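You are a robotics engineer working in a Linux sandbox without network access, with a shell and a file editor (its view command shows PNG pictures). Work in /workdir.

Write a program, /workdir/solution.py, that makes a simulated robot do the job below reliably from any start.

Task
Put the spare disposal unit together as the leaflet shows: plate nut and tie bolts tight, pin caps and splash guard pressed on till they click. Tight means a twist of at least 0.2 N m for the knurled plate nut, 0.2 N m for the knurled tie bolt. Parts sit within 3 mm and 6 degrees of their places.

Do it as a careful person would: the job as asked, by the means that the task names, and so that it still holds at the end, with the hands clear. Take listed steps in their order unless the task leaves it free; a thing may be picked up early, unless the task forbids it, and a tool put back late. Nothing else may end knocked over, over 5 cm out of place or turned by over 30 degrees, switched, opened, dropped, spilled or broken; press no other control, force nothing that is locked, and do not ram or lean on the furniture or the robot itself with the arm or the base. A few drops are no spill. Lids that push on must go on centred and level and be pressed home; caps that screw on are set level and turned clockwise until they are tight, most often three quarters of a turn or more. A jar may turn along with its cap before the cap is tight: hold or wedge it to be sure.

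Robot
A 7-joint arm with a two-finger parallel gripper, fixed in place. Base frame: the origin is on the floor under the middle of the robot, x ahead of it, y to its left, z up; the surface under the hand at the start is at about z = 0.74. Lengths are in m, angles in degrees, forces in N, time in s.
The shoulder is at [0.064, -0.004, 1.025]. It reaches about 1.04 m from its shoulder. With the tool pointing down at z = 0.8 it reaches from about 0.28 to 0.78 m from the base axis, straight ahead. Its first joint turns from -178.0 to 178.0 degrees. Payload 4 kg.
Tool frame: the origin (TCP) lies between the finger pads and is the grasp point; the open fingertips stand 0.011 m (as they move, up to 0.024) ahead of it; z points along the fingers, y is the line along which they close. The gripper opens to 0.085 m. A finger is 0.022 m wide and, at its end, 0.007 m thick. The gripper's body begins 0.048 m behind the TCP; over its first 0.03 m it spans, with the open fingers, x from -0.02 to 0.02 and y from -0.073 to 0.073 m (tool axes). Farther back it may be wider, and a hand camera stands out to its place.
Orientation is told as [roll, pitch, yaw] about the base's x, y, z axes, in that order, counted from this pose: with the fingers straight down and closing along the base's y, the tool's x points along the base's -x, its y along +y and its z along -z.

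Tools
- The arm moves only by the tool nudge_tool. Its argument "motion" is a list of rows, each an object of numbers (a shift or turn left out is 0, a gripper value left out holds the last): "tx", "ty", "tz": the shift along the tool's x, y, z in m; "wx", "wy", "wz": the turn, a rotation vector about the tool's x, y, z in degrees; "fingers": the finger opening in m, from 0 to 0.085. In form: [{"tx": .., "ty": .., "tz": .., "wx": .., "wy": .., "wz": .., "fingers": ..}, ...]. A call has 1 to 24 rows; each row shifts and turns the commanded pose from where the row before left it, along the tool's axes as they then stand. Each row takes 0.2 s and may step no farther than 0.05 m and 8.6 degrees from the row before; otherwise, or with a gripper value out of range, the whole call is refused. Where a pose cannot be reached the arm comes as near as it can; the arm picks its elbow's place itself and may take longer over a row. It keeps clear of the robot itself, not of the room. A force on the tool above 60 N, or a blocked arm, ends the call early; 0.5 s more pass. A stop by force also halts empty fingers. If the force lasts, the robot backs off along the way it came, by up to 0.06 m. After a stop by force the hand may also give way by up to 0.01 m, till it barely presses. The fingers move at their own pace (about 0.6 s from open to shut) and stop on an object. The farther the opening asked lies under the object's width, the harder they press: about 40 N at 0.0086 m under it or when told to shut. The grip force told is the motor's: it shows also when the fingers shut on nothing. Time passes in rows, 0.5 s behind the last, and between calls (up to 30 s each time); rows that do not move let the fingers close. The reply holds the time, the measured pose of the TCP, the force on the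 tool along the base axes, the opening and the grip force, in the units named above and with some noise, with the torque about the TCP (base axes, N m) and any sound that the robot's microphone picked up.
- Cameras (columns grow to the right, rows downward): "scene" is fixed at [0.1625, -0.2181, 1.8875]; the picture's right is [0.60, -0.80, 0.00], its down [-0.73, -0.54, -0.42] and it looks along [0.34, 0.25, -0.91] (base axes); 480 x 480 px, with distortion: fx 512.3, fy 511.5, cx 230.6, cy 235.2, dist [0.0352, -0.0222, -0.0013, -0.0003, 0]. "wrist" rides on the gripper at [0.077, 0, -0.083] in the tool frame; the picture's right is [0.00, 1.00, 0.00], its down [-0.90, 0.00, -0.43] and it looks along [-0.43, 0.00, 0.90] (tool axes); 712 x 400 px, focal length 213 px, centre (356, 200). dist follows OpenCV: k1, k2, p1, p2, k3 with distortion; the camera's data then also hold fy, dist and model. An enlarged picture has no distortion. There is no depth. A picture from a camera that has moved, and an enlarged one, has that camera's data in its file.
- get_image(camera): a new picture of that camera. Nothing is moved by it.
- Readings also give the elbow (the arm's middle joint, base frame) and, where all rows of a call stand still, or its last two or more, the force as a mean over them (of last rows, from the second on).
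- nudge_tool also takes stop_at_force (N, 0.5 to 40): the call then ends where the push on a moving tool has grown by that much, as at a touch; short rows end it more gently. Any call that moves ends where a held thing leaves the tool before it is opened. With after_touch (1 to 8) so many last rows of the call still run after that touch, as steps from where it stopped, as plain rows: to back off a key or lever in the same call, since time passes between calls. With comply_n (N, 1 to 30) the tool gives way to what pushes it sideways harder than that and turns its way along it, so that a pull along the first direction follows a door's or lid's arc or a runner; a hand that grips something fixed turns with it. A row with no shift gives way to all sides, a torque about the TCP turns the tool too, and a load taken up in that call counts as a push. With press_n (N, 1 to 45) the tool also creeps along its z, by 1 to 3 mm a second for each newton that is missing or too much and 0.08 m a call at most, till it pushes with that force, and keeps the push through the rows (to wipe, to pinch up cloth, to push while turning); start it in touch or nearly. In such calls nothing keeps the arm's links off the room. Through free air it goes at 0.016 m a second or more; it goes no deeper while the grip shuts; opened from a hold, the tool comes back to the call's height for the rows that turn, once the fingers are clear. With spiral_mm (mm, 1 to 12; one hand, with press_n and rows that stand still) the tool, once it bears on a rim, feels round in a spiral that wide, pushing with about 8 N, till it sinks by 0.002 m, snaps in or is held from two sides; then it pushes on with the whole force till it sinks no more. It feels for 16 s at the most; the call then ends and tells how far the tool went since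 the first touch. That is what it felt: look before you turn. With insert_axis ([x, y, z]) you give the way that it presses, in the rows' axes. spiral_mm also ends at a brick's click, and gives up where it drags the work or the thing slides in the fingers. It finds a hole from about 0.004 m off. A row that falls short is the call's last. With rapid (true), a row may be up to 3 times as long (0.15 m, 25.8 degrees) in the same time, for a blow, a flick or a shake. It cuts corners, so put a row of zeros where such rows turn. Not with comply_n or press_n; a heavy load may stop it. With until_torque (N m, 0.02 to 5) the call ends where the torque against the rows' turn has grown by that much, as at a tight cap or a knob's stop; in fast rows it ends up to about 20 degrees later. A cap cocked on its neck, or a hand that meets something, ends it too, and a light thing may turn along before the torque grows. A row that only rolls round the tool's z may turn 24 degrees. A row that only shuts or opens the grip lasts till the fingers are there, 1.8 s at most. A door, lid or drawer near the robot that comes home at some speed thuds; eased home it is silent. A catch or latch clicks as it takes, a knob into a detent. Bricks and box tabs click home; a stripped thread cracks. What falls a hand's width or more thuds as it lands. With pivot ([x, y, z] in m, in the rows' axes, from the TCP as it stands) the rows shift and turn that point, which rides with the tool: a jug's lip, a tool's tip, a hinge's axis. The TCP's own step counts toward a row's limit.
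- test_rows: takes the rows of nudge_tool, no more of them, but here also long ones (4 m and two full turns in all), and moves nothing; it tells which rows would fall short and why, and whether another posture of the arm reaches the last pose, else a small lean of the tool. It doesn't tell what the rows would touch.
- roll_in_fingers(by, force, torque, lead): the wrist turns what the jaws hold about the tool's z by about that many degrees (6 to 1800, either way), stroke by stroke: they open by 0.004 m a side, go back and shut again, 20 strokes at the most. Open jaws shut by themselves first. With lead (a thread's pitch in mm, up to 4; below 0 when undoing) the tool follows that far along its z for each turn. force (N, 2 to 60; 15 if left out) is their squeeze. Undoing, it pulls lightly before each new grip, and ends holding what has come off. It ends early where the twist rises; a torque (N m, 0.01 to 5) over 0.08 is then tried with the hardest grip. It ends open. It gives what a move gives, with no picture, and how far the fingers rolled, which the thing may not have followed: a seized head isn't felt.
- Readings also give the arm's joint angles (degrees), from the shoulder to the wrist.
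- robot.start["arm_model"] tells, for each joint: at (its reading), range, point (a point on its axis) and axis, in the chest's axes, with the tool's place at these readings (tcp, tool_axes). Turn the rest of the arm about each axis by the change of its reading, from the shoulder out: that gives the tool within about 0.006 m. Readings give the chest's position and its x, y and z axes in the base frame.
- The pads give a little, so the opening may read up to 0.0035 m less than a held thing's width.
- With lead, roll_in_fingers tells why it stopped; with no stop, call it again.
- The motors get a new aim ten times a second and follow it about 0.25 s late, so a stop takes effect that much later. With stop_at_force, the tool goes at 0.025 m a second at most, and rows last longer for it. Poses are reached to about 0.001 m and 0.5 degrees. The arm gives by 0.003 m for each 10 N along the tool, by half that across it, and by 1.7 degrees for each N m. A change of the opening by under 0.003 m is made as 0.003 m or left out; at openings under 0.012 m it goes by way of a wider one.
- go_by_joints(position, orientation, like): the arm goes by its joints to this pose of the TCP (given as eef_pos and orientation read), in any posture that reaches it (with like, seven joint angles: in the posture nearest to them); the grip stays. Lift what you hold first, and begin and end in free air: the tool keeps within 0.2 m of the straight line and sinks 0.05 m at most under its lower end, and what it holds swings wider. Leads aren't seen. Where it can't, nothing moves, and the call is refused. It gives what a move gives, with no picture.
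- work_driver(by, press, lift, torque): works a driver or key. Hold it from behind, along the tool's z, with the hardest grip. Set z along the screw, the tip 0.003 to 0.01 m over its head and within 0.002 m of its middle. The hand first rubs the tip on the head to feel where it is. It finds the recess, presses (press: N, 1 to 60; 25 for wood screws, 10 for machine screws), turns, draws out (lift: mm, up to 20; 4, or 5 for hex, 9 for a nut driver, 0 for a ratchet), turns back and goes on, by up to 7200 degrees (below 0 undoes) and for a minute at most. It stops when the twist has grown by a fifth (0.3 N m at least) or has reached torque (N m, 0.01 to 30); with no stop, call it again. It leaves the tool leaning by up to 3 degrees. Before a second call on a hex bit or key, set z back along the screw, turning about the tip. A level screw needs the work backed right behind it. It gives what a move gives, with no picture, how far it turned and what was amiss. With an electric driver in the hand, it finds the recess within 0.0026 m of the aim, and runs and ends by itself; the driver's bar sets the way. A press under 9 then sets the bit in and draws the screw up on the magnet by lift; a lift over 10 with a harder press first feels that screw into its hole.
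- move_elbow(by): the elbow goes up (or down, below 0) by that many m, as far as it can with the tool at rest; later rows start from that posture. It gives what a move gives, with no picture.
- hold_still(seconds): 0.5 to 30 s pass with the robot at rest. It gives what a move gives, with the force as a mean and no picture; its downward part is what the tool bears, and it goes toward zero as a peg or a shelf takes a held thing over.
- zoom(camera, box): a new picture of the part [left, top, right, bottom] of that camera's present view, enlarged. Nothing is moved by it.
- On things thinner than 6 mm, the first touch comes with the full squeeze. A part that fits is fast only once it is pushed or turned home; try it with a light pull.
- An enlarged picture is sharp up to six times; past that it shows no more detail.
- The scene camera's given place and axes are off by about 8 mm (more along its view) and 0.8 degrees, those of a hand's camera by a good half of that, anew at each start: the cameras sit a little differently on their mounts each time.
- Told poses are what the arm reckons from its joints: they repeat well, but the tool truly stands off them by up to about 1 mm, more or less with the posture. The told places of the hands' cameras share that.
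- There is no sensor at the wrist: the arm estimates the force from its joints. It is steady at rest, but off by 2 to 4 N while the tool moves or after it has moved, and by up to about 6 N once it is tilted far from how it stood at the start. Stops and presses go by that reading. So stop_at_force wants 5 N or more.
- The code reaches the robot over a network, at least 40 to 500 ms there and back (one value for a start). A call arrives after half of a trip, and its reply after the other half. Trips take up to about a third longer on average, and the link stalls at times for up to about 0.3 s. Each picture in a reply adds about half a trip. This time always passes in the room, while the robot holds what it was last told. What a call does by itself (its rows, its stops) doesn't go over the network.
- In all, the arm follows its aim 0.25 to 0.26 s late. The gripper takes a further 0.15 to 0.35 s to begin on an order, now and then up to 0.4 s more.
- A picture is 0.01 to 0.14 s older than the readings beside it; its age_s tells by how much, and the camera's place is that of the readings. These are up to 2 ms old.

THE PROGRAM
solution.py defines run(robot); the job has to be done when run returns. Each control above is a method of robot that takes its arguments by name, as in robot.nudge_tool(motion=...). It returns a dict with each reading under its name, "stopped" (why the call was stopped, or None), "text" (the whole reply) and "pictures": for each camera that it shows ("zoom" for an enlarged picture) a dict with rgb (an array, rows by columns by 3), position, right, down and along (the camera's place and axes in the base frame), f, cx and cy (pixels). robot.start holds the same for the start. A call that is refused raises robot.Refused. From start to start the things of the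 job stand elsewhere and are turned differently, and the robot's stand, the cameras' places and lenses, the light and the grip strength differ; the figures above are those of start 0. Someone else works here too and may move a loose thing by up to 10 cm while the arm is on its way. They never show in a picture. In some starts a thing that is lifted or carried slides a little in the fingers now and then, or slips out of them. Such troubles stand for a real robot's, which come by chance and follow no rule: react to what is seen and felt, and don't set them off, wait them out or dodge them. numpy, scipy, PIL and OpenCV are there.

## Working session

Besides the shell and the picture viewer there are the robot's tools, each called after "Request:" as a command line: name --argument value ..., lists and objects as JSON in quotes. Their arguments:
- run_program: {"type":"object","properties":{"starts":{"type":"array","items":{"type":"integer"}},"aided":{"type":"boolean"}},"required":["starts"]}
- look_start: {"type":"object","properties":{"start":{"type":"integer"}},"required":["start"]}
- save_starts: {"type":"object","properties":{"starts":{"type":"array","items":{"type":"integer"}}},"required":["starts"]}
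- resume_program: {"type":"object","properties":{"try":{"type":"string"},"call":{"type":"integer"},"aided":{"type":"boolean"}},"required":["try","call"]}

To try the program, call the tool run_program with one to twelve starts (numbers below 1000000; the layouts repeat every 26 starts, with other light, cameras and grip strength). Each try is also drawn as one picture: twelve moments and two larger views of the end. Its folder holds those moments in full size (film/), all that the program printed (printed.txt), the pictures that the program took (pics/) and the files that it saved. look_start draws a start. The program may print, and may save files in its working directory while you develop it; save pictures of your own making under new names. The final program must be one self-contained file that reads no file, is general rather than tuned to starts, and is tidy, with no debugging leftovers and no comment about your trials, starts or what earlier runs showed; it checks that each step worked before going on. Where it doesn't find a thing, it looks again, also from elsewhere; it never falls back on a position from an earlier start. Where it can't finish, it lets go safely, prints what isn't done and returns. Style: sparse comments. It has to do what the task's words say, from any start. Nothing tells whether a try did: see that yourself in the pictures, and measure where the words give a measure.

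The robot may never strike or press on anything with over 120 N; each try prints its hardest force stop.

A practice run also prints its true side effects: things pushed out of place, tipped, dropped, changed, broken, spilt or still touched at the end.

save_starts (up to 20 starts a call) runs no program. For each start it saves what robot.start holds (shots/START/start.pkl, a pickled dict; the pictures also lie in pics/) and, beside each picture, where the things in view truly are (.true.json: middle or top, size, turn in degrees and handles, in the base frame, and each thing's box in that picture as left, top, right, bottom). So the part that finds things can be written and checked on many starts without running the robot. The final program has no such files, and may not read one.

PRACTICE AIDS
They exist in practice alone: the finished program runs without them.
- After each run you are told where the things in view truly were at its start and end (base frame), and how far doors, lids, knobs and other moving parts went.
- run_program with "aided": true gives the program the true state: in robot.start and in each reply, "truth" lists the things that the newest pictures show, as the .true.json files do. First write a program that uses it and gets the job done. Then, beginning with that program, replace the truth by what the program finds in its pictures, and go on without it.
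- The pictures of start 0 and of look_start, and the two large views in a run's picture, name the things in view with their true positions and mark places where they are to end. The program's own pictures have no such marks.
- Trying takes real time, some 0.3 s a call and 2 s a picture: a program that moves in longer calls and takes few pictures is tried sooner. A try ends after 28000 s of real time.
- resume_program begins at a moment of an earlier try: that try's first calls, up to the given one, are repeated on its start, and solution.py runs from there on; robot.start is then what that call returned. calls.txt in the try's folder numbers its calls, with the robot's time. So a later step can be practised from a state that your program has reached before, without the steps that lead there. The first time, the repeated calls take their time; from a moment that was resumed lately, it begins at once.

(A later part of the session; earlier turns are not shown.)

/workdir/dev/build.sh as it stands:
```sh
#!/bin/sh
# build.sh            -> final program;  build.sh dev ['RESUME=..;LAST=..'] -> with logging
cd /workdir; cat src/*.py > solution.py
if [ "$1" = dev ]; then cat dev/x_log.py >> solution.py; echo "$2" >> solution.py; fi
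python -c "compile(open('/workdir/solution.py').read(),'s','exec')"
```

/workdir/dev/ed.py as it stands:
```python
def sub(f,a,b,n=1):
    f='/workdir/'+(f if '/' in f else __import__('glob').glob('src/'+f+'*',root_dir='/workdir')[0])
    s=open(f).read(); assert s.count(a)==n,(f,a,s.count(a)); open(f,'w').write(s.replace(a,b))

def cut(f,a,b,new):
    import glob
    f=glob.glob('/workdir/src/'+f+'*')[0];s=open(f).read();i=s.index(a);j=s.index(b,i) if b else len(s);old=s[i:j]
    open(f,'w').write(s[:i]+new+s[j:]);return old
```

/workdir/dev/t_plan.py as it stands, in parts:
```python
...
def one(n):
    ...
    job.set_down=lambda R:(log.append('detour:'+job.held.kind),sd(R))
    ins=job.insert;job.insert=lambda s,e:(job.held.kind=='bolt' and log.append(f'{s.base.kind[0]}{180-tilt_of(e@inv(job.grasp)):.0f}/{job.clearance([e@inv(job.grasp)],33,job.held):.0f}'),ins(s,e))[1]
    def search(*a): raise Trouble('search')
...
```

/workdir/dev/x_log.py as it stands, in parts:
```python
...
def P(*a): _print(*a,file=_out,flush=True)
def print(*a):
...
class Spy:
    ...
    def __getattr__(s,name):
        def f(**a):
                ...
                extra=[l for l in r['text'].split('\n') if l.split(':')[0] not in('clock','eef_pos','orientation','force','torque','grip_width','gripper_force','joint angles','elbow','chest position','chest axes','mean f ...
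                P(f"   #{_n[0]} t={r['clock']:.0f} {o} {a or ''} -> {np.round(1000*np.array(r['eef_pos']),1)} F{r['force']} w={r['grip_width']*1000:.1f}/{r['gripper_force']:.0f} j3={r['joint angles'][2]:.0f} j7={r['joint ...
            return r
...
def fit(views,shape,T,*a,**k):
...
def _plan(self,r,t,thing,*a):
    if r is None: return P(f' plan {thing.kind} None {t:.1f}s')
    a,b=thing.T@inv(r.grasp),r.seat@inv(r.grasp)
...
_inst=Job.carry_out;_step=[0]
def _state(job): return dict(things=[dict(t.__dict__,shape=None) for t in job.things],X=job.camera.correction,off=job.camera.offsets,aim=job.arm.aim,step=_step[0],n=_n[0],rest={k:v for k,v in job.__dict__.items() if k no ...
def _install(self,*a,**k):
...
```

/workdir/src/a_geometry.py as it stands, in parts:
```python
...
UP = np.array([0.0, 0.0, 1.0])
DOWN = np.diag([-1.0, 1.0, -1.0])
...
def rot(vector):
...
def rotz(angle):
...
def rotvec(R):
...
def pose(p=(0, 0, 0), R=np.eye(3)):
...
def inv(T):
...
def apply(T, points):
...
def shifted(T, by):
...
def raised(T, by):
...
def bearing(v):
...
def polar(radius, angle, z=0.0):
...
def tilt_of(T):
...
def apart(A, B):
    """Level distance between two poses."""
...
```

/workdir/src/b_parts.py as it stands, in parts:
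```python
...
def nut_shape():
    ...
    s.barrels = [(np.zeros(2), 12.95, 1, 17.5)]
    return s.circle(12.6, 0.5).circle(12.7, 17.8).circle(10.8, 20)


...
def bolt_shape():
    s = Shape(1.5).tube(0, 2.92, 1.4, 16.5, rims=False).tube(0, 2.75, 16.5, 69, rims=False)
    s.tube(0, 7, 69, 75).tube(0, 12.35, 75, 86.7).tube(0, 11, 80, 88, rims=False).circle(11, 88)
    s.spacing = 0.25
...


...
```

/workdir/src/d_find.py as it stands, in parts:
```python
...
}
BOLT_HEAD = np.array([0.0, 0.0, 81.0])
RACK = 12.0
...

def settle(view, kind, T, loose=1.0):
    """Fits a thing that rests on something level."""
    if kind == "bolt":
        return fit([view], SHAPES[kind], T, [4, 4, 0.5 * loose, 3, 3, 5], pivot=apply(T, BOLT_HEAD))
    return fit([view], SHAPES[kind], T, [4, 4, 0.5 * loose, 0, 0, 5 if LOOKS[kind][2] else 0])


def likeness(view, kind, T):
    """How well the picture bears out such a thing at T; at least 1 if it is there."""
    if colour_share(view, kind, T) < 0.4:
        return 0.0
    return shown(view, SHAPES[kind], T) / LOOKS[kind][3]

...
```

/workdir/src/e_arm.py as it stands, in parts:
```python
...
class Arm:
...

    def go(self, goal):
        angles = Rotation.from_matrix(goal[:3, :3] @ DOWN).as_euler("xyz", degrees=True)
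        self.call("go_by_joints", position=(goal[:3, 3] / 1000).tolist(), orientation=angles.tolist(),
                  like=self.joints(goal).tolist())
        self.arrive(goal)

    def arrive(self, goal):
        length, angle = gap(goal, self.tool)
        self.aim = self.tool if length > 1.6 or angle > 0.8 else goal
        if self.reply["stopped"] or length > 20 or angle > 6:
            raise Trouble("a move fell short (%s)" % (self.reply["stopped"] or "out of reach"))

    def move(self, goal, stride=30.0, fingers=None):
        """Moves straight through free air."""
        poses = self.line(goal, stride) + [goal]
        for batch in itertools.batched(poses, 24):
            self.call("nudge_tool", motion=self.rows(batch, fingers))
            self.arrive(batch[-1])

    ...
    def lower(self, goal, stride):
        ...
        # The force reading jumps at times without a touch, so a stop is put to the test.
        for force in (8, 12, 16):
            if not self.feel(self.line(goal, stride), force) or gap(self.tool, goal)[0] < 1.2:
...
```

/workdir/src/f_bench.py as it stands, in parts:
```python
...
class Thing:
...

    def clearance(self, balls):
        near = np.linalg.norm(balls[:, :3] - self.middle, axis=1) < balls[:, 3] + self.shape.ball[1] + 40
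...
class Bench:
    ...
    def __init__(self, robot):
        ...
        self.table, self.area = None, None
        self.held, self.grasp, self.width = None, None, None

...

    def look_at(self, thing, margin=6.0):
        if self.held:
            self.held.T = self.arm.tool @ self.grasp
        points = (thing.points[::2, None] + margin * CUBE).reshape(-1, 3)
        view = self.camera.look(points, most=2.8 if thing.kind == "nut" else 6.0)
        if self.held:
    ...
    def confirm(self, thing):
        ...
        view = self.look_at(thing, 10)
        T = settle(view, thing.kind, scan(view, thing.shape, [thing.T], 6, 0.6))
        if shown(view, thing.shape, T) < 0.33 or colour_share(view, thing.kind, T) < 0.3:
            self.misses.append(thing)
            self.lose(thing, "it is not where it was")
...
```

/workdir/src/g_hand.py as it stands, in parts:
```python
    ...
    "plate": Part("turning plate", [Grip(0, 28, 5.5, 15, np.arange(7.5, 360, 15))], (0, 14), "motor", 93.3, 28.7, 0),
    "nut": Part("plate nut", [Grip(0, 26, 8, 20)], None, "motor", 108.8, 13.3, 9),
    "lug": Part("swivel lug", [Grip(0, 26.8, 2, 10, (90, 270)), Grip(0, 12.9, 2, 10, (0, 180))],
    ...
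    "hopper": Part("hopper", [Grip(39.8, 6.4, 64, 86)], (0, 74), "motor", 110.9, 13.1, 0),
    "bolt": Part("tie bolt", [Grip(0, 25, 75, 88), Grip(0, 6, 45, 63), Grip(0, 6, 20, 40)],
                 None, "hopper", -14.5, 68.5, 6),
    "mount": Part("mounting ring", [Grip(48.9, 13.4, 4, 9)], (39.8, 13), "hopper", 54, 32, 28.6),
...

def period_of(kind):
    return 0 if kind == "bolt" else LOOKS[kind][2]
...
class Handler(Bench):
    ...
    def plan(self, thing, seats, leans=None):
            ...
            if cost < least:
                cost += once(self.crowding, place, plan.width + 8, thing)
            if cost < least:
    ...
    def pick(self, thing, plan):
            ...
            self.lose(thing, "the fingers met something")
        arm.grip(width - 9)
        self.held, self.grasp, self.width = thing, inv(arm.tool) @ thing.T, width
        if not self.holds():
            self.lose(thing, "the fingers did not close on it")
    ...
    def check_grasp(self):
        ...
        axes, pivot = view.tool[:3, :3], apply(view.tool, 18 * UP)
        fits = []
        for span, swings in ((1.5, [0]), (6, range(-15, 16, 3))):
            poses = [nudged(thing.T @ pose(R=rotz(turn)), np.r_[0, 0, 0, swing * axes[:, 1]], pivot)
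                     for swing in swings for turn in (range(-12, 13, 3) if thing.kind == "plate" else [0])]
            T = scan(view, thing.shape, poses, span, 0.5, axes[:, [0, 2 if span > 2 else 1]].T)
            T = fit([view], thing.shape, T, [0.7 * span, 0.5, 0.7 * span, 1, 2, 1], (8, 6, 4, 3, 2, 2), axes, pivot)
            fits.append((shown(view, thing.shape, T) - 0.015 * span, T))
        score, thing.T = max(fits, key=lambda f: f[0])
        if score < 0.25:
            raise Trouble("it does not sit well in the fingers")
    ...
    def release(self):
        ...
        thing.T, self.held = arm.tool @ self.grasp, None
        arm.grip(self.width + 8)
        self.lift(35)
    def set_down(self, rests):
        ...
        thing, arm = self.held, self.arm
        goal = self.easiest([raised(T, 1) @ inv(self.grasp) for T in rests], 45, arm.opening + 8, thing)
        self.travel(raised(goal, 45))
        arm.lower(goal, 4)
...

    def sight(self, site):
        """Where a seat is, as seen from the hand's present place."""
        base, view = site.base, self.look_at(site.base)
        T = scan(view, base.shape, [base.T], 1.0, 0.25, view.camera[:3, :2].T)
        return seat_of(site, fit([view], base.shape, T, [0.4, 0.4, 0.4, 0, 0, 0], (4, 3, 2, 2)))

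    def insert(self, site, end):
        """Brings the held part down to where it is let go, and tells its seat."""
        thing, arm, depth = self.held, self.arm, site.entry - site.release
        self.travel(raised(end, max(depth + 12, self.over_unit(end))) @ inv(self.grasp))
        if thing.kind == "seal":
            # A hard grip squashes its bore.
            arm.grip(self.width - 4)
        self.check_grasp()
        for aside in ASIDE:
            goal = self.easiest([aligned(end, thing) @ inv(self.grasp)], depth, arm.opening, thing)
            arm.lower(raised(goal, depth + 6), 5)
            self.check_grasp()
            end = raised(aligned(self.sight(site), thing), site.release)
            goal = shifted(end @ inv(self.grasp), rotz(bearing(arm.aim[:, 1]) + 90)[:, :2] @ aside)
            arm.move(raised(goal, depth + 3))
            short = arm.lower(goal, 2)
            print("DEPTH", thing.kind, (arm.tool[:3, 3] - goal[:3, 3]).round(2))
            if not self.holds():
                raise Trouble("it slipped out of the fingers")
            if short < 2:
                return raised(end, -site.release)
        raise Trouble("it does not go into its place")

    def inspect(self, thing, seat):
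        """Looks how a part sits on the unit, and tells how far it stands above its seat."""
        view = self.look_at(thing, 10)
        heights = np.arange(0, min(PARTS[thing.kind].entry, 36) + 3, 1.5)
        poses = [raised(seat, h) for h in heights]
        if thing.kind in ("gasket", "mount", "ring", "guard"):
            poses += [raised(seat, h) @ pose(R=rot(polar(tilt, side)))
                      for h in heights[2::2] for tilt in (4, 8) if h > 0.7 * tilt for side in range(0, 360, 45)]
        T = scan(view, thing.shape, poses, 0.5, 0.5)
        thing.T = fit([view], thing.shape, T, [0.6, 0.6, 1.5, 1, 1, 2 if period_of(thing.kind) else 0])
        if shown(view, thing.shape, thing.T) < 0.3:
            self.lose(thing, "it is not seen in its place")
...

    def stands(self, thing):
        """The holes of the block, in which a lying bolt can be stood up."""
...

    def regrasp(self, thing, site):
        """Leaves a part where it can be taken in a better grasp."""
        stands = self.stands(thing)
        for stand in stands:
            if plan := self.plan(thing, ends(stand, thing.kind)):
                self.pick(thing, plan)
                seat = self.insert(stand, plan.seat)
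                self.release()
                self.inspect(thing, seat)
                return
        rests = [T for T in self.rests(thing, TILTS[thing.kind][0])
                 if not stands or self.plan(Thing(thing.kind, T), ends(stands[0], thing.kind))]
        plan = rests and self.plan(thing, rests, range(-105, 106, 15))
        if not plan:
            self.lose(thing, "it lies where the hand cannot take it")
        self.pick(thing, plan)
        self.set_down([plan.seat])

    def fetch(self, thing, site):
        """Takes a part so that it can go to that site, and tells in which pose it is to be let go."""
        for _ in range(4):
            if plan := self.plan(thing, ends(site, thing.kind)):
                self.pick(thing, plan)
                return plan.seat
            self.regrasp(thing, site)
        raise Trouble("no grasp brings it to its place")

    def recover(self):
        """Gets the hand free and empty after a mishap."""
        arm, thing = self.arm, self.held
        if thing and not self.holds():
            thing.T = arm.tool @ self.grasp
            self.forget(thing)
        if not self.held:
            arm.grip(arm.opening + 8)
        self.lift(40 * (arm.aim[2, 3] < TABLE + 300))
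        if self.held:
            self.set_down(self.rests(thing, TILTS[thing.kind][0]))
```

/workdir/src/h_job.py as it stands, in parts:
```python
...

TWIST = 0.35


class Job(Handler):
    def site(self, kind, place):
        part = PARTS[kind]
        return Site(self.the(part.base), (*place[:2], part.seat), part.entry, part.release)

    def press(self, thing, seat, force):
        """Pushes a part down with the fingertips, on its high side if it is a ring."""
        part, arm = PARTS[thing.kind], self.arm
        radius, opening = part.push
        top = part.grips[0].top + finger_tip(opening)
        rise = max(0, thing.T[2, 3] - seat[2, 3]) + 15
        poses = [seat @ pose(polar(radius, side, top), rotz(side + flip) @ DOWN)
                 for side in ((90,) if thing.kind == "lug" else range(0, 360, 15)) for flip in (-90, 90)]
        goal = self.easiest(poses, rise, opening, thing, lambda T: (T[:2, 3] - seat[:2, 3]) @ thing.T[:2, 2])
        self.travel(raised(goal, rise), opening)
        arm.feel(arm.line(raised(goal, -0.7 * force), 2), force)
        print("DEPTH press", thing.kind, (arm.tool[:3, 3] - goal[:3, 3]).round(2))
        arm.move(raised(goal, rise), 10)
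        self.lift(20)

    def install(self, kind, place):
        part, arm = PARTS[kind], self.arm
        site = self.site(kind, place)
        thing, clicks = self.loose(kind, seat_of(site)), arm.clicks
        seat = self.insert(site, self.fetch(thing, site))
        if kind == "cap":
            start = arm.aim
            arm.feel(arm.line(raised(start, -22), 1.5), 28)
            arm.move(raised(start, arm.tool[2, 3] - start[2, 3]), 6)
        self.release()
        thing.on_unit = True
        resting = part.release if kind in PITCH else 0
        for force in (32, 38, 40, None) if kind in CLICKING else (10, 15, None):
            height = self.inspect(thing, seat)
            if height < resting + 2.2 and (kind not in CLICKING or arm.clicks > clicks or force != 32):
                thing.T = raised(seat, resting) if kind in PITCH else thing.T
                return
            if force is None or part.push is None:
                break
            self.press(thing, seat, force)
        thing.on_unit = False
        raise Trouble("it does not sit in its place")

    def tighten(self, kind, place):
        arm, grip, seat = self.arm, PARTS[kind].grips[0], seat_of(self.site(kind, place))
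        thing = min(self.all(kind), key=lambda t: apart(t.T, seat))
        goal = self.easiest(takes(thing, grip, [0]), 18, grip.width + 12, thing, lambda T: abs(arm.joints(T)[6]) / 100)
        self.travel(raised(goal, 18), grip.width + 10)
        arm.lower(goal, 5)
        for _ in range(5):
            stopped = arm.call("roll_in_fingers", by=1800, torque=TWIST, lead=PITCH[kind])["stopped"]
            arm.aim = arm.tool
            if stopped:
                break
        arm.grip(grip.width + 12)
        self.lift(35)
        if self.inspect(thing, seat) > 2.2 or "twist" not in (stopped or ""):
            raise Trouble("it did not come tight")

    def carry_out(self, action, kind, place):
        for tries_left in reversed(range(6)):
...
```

View /tmp/a.png

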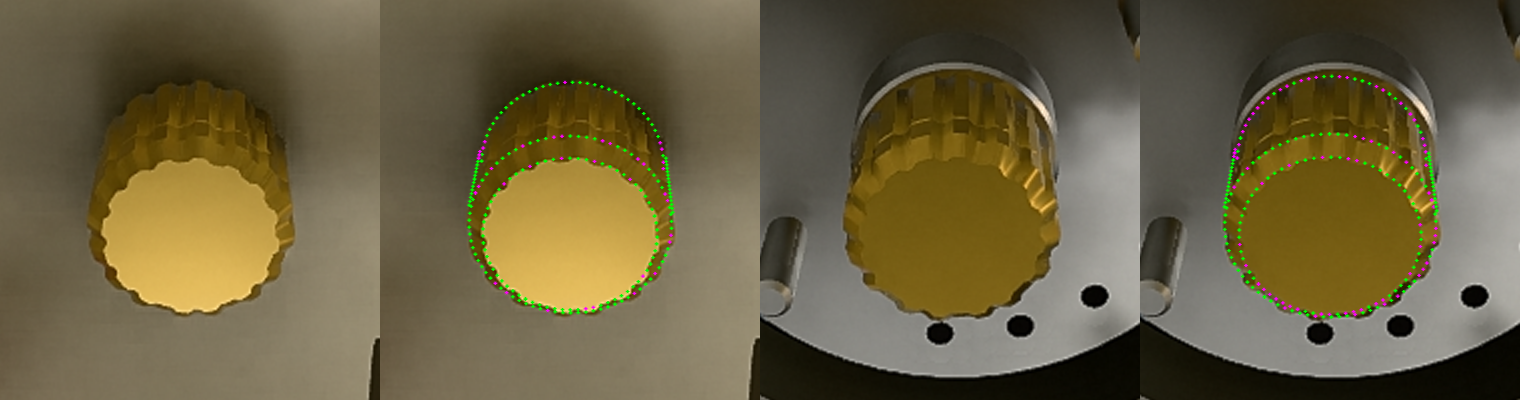

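```bash
cd /workdir/dev && cp -r ../src /tmp/src_013 && python - <<'E'
from ed import sub,cut
sub('b_','s.circle(12.6, 0.5).circle(12.7, 17.8).circle(10.8, 20)','s.circle(12.7, 0.4).circle(12.83, 17.8).circle(10.92, 20)')
sub('b_','s.tube(0, 7, 69, 75)','s.tube(0, 6.95, 69, 75)')
sub('d_','BOLT_HEAD = np.array([0.0, 0.0, 81.0])','BOLT_HEAD = np.array([0.0, 0.0, 81.5])')
cut('d_','def settle','def likeness','''def settle(view, kind, T, loose=1.0):
    """Fits a thing that rests on something level; a bolt may also lie across something."""
    if kind != "bolt":
        return fit([view], SHAPES[kind], T, [4, 4, 0.5 * loose, 0, 0, 5 if LOOKS[kind][2] else 0])
    T = fit([view], SHAPES[kind], T, [4, 4, 0.5 * loose, 3, 3, 5], pivot=apply(T, BOLT_HEAD))
    flat = rest(kind, apply(T, BOLT_HEAD)[:2], bearing(T[:, 2]), TILTS[kind][0])
    flat = fit([view], SHAPES[kind], flat, [4, 4, 0.3, 0, 0, 5], pivot=apply(T, BOLT_HEAD))
    return flat if shown(view, SHAPES[kind], flat) > shown(view, SHAPES[kind], T) - 0.05 else T


''')
cut('e_','    def go(self','    def arrive','''    def go(self, goal):
        """Goes by the joints, in stages where the way bends too much for one."""
        way = self.swing(self.aim, goal)
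        angles = Rotation.from_matrix(goal[:3, :3] @ DOWN).as_euler("xyz", degrees=True)
        sag = min(way[0][2, 3], goal[2, 3]) - min(T[2, 3] for T in way)
        if len(way) < 70 and sag < 35:
            try:
                self.call("go_by_joints", position=(goal[:3, 3] / 1000).tolist(), orientation=angles.tolist(),
                          like=self.joints(goal).tolist())
            except Trouble:
                if len(way) < 12:
                    raise
            else:
                return self.arrive(goal)
        self.go(way[len(way) // 2])
        self.go(goal)

''')
sub('e_','for force in (8, 12, 16):','for force in (8, 13):')
sub('f_','''        T = settle(view, thing.kind, scan(view, thing.shape, [thing.T], 6, 0.6))
        if shown(view, thing.shape, T) < 0.33 or colour_share(view, thing.kind, T) < 0.3:
''','''        T = scan(view, thing.shape, [thing.T], 6, 0.6)
        T = settle(view, thing.kind, scan(view, thing.shape, thing.turns(T), 1.2, 0.6))
        if shown(view, thing.shape, T) < (0.4 if colour_share(view, thing.kind, T) > 0.3 else 0.6):
''')
sub('f_','''    def clearance(self, balls):''','''    def turns(self, T):
        """The poses that look much like T."""
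        return [T @ pose(R=rotz(turn)) for turn in (range(-90, 90, 2) if self.kind == "plate" else [0])]

    def clearance(self, balls):''')
sub('g_','"motor", 108.8, 13.3, 9)','"motor", 109.3, 12.7, 9)')
sub('g_','''[Grip(0, 25, 75, 88), Grip(0, 6, 45, 63), Grip(0, 6, 20, 40)],
                 None, "hopper", -14.5, 68.5, 6),''','''[Grip(0, 25, 76, 88), Grip(0, 6, 45, 63), Grip(0, 6, 20, 40)],
                 None, "motor", 95.7, 9.3, 5.3),''')
sub('g_','''def period_of(kind):''','''def free_opening(kind, width):
    """The opening at which the fingers can be lifted off a part."""
    return (25 if kind == "bolt" else width) + 8


def period_of(kind):''')
sub('g_','once(self.crowding, place, plan.width + 8, thing)','once(self.crowding, place, free_opening(thing.kind, plan.width), thing)')
sub('g_','''        arm.grip(width - 9)
        self.held, self.grasp, self.width = thing, inv(arm.tool) @ thing.T, width
''','''        # A hard grip squashes the seal's bore.
        arm.grip(width - (4 if thing.kind == "seal" else 9))
        lag = inv(arm.tool) @ goal
        self.grasp = pose(lag[:3, 3] * [1, 0, 1], rot(rotvec(lag[:3, :3]) * [0, 1, 0])) @ grasp
        self.held, self.width, self.target = thing, width, None
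''')
cut('g_','        fits = []\n','        score, thing.T','''        fits = []
        for span, swings in ((1.5, [0]), (7, range(-15, 16, 3))):
            poses = [nudged(thing.T, np.r_[0, 0, 0, axes @ [side, swing, 0]], pivot)
                     for swing in swings for side in ((-1.5, 0, 1.5) if thing.kind == "bolt" else [0])]
            T = scan(view, thing.shape, poses, span, 0.5, axes[:, [0, 2 if span > 2 else 1]].T)
            T = scan(view, thing.shape, thing.turns(T), 0.5, 0.25, axes[:, :2].T)
            T = fit([view], thing.shape, T, [0.6 * span, 0.5, 0.6 * span, 1, 2, 1], (8, 6, 4, 3, 2, 2), axes, pivot)
            fits.append((shown(view, thing.shape, T) - 0.015 * span, T))
''')
sub('g_','arm.grip(self.width + 8)','arm.grip(free_opening(thing.kind, self.width))')
sub('g_','''        goal = self.easiest([raised(T, 1) @ inv(self.grasp) for T in rests], 45, arm.opening + 8, thing)
''','''        self.target, opening = None, free_opening(thing.kind, self.width)
        goal = self.easiest([raised(T, 1) @ inv(self.grasp) for T in rests], 45, opening, thing)
''')
cut('g_','    def sight','    def stands','''    def sight(self, site):
        """Where a seat is, as seen from the hand's present place."""
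        base, mouth = site.base, apply(seat_of(site), site.entry * UP)
        view = self.look_at(base, 25, mouth[None]) if self.held.kind == "bolt" else self.look_at(base)
        base.T = scan(view, base.shape, base.turns(base.T), 0, 0.6)
        T = scan(view, base.shape, [base.T], 1.0, 0.25, view.camera[:3, :2].T)
        sigma = [0.5, 0.5, 0.3, 0, 0, 2 * (base.kind == "plate")]
        return seat_of(site, fit([view], base.shape, T, sigma, (4, 3, 2, 2)))

    def carry(self, site, end):
        self.target = site
        self.travel(raised(end, max(site.entry - site.release + 12, self.over_unit(end))) @ inv(self.grasp))
        self.check_grasp()

    def insert(self, site):
        """Brings the held part down to where it is let go, and tells its seat."""
        thing, arm, depth = self.held, self.arm, site.entry - site.release
        goal = raised(aligned(seat_of(site), thing), site.release) @ inv(self.grasp)
        for aside in ASIDE:
            if arm.room(raised(goal, depth + 6)) < -4 or self.clearance([goal], arm.opening, thing) < -3:
                raise Trouble("the hand has no room there")
            arm.lower(raised(goal, depth + 6), 5)
            self.check_grasp()
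            seat = aligned(self.sight(site), thing)
            goal = shifted(raised(seat, site.release) @ inv(self.grasp), rotz(bearing(arm.aim[:, 1]) + 90)[:, :2] @ aside)
            arm.move(raised(goal, depth + 3))
            for above in (depth - 8, 0) if depth > 30 else (0,):
                if (short := arm.lower(raised(goal, above), 2)) > 2:
                    break
            print("DEPTH", thing.kind, (arm.tool[:3, 3] - goal[:3, 3]).round(2))
            if not self.holds():
                raise Trouble("it slipped out of the fingers")
            if short < 2:
                return seat
            arm.move(raised(goal, depth + 9), 10)
        raise Trouble("it does not go into its place")

    def inspect(self, thing, seat, entry):
        """Looks how a part stands over its seat."""
        view = self.look_at(thing, 10)
        heights = np.arange(0, min(entry, 36) + 3, 1.5)
        poses = [raised(seat, h) for h in heights]
        if thing.kind in ("gasket", "mount", "ring", "guard"):
            poses += [raised(seat, h) @ pose(R=rot(polar(tilt, side)))
                      for h in heights[2::2] for tilt in (4, 8) if h > 0.7 * tilt for side in range(0, 360, 45)]
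        if thing.kind == "bolt":
            poses += [nudged(raised(seat, h), np.r_[0, 0, 0, polar(tilt, side)], apply(seat, 66 * UP))
                      for h in (1, 9) for tilt in range(2, 17, 2) for side in range(0, 360, 15)]
        T = scan(view, thing.shape, thing.turns(scan(view, thing.shape, poses, 0.5, 0.5)), 0.5, 0.5)
        thing.T = fit([view], thing.shape, T, [0.6, 0.6, 1.5, 1, 1, 2 if period_of(thing.kind) else 0])
        if shown(view, thing.shape, thing.T) < 0.4:
            self.lose(thing, "it is not seen in its place")

''')
sub('f_','''    def look_at(self, thing, margin=6.0):
        if self.held:
            self.held.T = self.arm.tool @ self.grasp
        points = (thing.points[::2, None] + margin * CUBE).reshape(-1, 3)
''','''    def look_at(self, thing, margin=6.0, points=None):
        if self.held:
            self.held.T = self.arm.tool @ self.grasp
        points = ((thing.points[::2] if points is None else points)[:, None] + margin * CUBE).reshape(-1, 3)
''')
sub('f_','self.held, self.grasp, self.width = None, None, None','self.held, self.grasp, self.width, self.target = None, None, None, None')
cut('g_','    def regrasp',None,'''    def regrasp(self, thing, site):
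        """Leaves a part where it can be taken in a better grasp."""
        stands = self.stands(thing)
        for stand in stands:
            if plan := self.plan(thing, ends(stand, thing.kind)):
                self.pick(thing, plan)
                self.carry(stand, plan.seat)
                seat = self.insert(stand)
                self.release()
                return self.inspect(thing, seat, stand.entry)
        for onward in [site] + stands[:1]:
            rests = [T for T in self.rests(thing, TILTS[thing.kind][0])
                     if thing.kind != "bolt" or self.plan(Thing(thing.kind, T), ends(onward, thing.kind))]
            if plan := rests and self.plan(thing, rests, range(-105, 106, 15)):
                self.pick(thing, plan)
                return self.set_down([plan.seat])
        self.lose(thing, "it lies where the hand cannot take it")

    def fetch(self, thing, site):
        """Takes a part and carries it over that site."""
        for _ in range(4):
            if plan := self.plan(thing, ends(site, thing.kind)):
                self.pick(thing, plan)
                return self.carry(site, plan.seat)
            self.regrasp(thing, site)
        raise Trouble("no grasp brings it to its place")

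    def recover(self):
        """Gets the hand free and empty after a mishap."""
        arm, thing, site = self.arm, self.held, self.target
        if thing:
            thing.T = arm.tool @ self.grasp
        if thing and self.holds():
            self.lift(np.clip(self.over_unit(thing.T), 0, 110))
            return self.set_down(self.rests(thing, TILTS[thing.kind][0]))
        if thing:
            self.forget(thing)
        arm.grip(free_opening(thing and thing.kind, arm.opening))
        self.lift(40 * (arm.aim[2, 3] < TABLE + 300))
        if thing and site and apart(thing.T, seat_of(site)) < 50:
            # It may have fallen into its place.
            thing.T = aligned(seat_of(site), thing)
            self.things.append(thing)
            self.inspect(thing, thing.T, site.entry)
            thing.on_unit = site.base.on_unit


''')
cut('h_','    def site','    def press','''    def site(self, kind, place):
        part = PARTS[kind]
        return Site(self.the(part.base), (*place[:2], part.seat), part.entry, part.release)

    def occupant(self, kind, site):
        return next((t for t in self.all(kind) if t.on_unit and apart(t.T, seat_of(site)) < 25), None)

    def sits(self, thing, site, height=0.0):
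        """Looks whether a part sits squarely, no more than that high over its seat."""
        self.inspect(thing, aligned(seat_of(site), thing), site.entry)
        seat = aligned(seat_of(site), thing)
        return thing.T[2, 3] - seat[2, 3] < height + 2.2 and gap(seat, thing.T)[1] < 4.5 and apart(seat, thing.T) < 3

    def put_on(self, thing, site):
        arm = self.arm
        if thing.kind == "bolt":
            ears = [Site(self.the("hopper"), (*hole[:2], -15), 69, site.entry + 9) for hole in HOLES]
            ear = min(ears, key=lambda e: apart(seat_of(e), seat_of(site)))
            self.fetch(thing, ear._replace(release=site.release))
            self.insert(ear)
            self.check_grasp()
        else:
            self.fetch(thing, site)
        self.insert(site)
        if thing.kind == "cap":
            start = arm.aim
            arm.feel(arm.line(raised(start, -22), 1.5), 28)
            arm.move(raised(start, arm.tool[2, 3] - start[2, 3]), 6)
        thing.on_unit = True
        self.release()
        return thing

''')
cut('h_','    def install','AXIS = ','''    def install(self, kind, place):
        part, site, clicks = PARTS[kind], self.site(kind, place), self.arm.clicks
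        thing = self.occupant(kind, site) or self.put_on(self.loose(kind, seat_of(site)), site)
        forces = [32, 38, 40] if kind in CLICKING else [10, 15] if part.push else []
        firm = kind not in CLICKING or self.arm.clicks > clicks
        while not (self.sits(thing, site, part.release if kind in PITCH else 0) and firm):
            if not forces or apart(thing.T, seat_of(site)) > 4:
                thing.on_unit = False
                raise Trouble("it does not sit in its place")
            self.press(thing, aligned(seat_of(site), thing), forces.pop(0))
            firm = True

    def tighten(self, kind, place):
        arm, grip, site = self.arm, PARTS[kind].grips[0], self.site(kind, place)
        if not self.occupant(kind, site):
            self.install(kind, place)
        thing, seat = self.occupant(kind, site), seat_of(site)
        thing.T = raised(seat, thing.T[2, 3] - seat[2, 3])
        goal = self.easiest(takes(thing, grip, [0]), 18, grip.width + 12, thing, lambda T: abs(arm.joints(T)[6]) / 100)
        self.travel(raised(goal, 18), grip.width + 10)
        arm.lower(goal, 5)
        for _ in range(5):
            stopped = arm.call("roll_in_fingers", by=1800, torque=TWIST, lead=PITCH[kind])["stopped"]
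            arm.aim = arm.tool
            if stopped:
                break
        arm.grip(grip.width + 12)
        self.lift(35)
        if not self.sits(thing, site) or "twist" not in (stopped or ""):
            # Where the thread has not taken, the part is put in anew.
            thing.on_unit = thing.T[2, 3] - seat[2, 3] < site.release - 1
            raise Trouble("it did not come tight")

    def carry_out(self, action, kind, place):
        for attempt in range(TRIES):
            try:
                if attempt:
                    self.recover()
                return action(self, kind, place)
            except Trouble:
                if attempt == TRIES - 1:
                    raise

    def withdraw(self):
        for _ in range(2):
            with contextlib.suppress(Trouble):
                if self.held:
                    self.recover()
        with contextlib.suppress(Trouble):
            if self.held:
                self.arm.lower(raised(self.arm.aim, TABLE - self.arm.aim[2, 3]), 5)
                self.release()
            self.lift(max(0, TABLE + 330 - self.arm.aim[2, 3]))


''')
sub('h_','TWIST = 0.35\n','TWIST = 0.35\nTRIES = 10\n')
sub('dev/x_log.py',"""F{r['force']} w=""","""F{r['force']} o{r['orientation']} w=""") if 0 else 0
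sub('dev/x_log.py',"""def _state(job)""","""def _lag(name):
    f=getattr(Arm,name)
    def g(self,goal,*a,**k):
        r=f(self,goal,*a,**k)
        if traceback.extract_stack()[-2].name=='insert': P('    lag',name,self.tool[:3,3]-goal[:3,3],rotvec(self.tool[:3,:3]@goal[:3,:3].T))
        return r
    setattr(Arm,name,g)
_lag('move');_lag('lower')
def _state(job)""")
sub('dev/x_log.py',"""    if r is None: return P(""","""    if thing not in self.things: return
    if r is None: return P(""")
sub('dev/x_log.py',"'things','held')","'things','held','target')")
sub('dev/t_plan.py',"ins=job.insert;job.insert=lambda s,e:","ins=job.carry;job.carry=lambda s,e:")
E
tail -5 ../src/g_hand.py; head -3 ../src/h_job.py; ./build.sh dev && timeout 550 python t_plan.py 'range(20)'
```

```text
            self.things.append(thing)
            self.inspect(thing, thing.T, site.entry)
            thing.on_unit = site.base.on_unit


# ---------------------------------------------------------------- the job

TWIST = 0.35
0 calls 42 room 29 cpu 1 FAIL install plate it does not sit in its place @one 0
1 calls 43 room 14 cpu 1 FAIL install plate it does not sit in its place @one 0
2 calls 42 room 17 cpu 1 FAIL install plate it does not sit in its place @one 0
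3 calls 42 room 17 cpu 1 FAIL install plate it does not sit in its place @one 0
4 calls 44 room 3 cpu 1 FAIL install plate it does not sit in its place @one 0
5 calls 45 room 8 cpu 1 FAIL install plate it does not sit in its place @one 0
6 calls 42 room 26 cpu 1 FAIL install plate it does not sit in its place @one 0
7 calls 42 room 13 cpu 1 FAIL install plate it does not sit in its place @one 0
8 calls 42 room 15 cpu 1 FAIL install plate it does not sit in its place @one 0
9 calls 42 room 19 cpu 1 FAIL install plate it does not sit in its place @one 0
10 calls 42 room 24 cpu 1 FAIL install plate it does not sit in its place @one 0
11 calls 43 room 22 cpu 1 FAIL install plate it does not sit in its place @one 0
12 calls 44 room 9 cpu 1 FAIL install plate it does not sit in its place @one 0
13 calls 42 room 16 cpu 1 FAIL install plate it does not sit in its place @one 0
14 calls 42 room 14 cpu 1 FAIL install plate it does not sit in its place @one 0
15 calls 43 room 13 cpu 1 FAIL install plate it does not sit in its place @one 0
16 calls 44 room 3 cpu 1 FAIL install plate it does not sit in its place @one 0
17 calls 43 room 21 cpu 1 FAIL install plate it does not sit in its place @one 0
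18 calls 43 room 22 cpu 1 FAIL install plate it does not sit in its place @one 0
19 calls 42 room 21 cpu 1 FAIL install plate it does not sit in its place @one 0
```

```bash
cd /workdir/dev && python - <<'E'
from ed import sub,cut
sub('f_','''        return [T @ pose(R=rotz(turn)) for turn in (range(-90, 90, 2) if self.kind == "plate" else [0])]
''','''        turns = sorted(range(-90, 90, 2), key=abs) if self.kind == "plate" else [0]
        return [T @ pose(R=rotz(turn)) for turn in turns]
''')
E
./build.sh dev && timeout 550 python t_plan.py 'range(20)'
```

```text
0 calls 296 room 2 cpu 9 h60/6 h60/3 h60/6
1 calls 300 room 0 cpu 10 h60/3 h60/8 h40/13
2 calls 338 room 0 cpu 11 detour:bolt h50/4 bolt:3s h50/4 detour:bolt h60/4
3 calls 228 room -99 cpu 9 detour:bolt h60/6 b60/12 h0/8 FAIL install bolt there is no free way for the arm @carry 0
4 calls 316 room 1 cpu 10 h50/4 h50/4 detour:bolt h60/4
5 calls 336 room 1 cpu 13 detour:bolt h50/4 detour:bolt h60/3 h50/4
6 calls 321 room 1 cpu 12 detour:bolt h50/4 bolt:3s h50/9 h60/3
7 calls 211 room 1 cpu 10 h50/4 h60/5 FAIL install bolt it lies where the hand cannot take it @regrasp [1015.  299.  748.]
8 calls 306 room 2 cpu 12 detour:bolt h50/5 bolt:3s h50/4 h50/8
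9 calls 296 room 0 cpu 9 h20/9 h60/3 h60/3
10 calls 220 room -99 cpu 8 h50/2 b60/12 h0/11 FAIL install bolt there is no free way for the arm @carry 0
11 calls 335 room 1 cpu 13 detour:bolt h60/6 detour:bolt h60/6 h60/3
12 calls 300 room 2 cpu 10 h60/4 h50/4 h40/5
13 calls 294 room 0 cpu 9 h60/6 h50/9 h60/3
14 calls 314 room 1 cpu 11 h60/3 h50/4 detour:bolt h60/3
15 calls 299 room 3 cpu 10 h60/6 h60/3 h60/3
16 calls 313 room 2 cpu 13 h60/6 detour:bolt h50/4 bolt:5s h60/6
17 calls 315 room 0 cpu 12 detour:lug h60/7 h60/6 h60/3
18 calls 169 room 3 cpu 9 FAIL install bolt it lies where the hand cannot take it @regrasp [317. 321. 749.]
19 calls 195 room 2 cpu 11 h40/6 FAIL install bolt it lies where the hand cannot take it @regrasp [298. 191. 750.]
```

```bash
cd /workdir/dev && cat > /tmp/t.py <<'E'
import sys; sys.path.insert(0,'/workdir/dev')
from t_plan import *
import lib,builtins
pr=builtins.print
tr=Bench.travel
def travel(s,goal,fingers=None):
    try: return tr(s,goal,fingers)
    except Trouble:
        a=s.arm;pr('aim',a.aim[:3,3],a.joints(a.aim),'goal',goal[:3,3],a.joints(goal),a.room(goal))
        for level in range(900,1200,40):
            A,B=(s.within_reach(raised(T,max(0,level-T[2,3]))) for T in (a.aim,goal))
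            pr(level,round(a.room(A)),round(a.room(B)),round(tilt_of(B)),round(s.clearance(a.swing(A,B),25)),round(s.clearance(a.line(A,10),25)),round(s.clearance(a.line(goal,10,B),25)),round(s.clearance([a.aim,goal],25)))
        raise
Bench.travel=travel
lo=Bench.lose
def lose(s,t,why):
    pr(why,t.T[:3,3],t.T[:3,2],[(o.kind,o.middle.round(),round(o.clearance(np.c_[t.points,0*t.points[:,0]]))) for o in s.things if o is not t and o.clearance(np.c_[t.points,0*t.points[:,0]])<39]);lo(s,t,why)
Bench.lose=lose
for n in (3,18,19): pr(one(n))
E
python /tmp/t.py
```

```text
aim [ 528.34 -210.    800.47] None goal [ 665.     69.28 1048.6 ] [  6.52  44.82   0.    38.81  -0.    96.37 -36.52] 16.630357606939782
900 0 17 180 -4 4 37 -6
940 1 17 180 -2 4 37 -6
980 -99 17 180 -2 4 37 -6
1020 -99 17 180 1 4 37 -6
1060 -99 14 180 22 4 37 -6
1100 -99 4 180 40 4 37 -6
1140 -99 3 176 40 4 37 -6
1180 -99 3 171 40 4 37 -6
3 calls 228 room -99 cpu 9 detour:bolt h60/6 b60/12 h0/8 FAIL install bolt there is no free way for the arm @travel 0
it lies where the hand cannot take it [336.86 281.08 744.38] [-0.45  0.89  0.1 ] [('block', array([375., 304., 760.]), -10)]
18 calls 169 room 3 cpu 9 FAIL install bolt it lies where the hand cannot take it @lose [317. 321. 749.]
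it lies where the hand cannot take it [296.54 146.43 744.88] [0.03 0.99 0.11] [('block', array([280., 150., 760.]), -14)]
19 calls 195 room 2 cpu 10 h40/6 FAIL install bolt it lies where the hand cannot take it @lose [298. 191. 750.]
```

```bash
cd /workdir/dev && python - <<'E'
from ed import sub,cut
sub('d_','''    flat = rest(kind,''','''    if abs(tilt_of(T) - TILTS[kind][0]) > 6:
        return T
    flat = rest(kind,''')
E
./build.sh dev && timeout 550 python t_plan.py '[3,10]'
```

```text
3 calls 335 room 0 cpu 13 detour:bolt h60/6 b60/12 h0/8 h60/3
10 calls 338 room 1 cpu 16 h50/2 b60/12 h0/11 detour:bolt h50/4 bolt:5s
```

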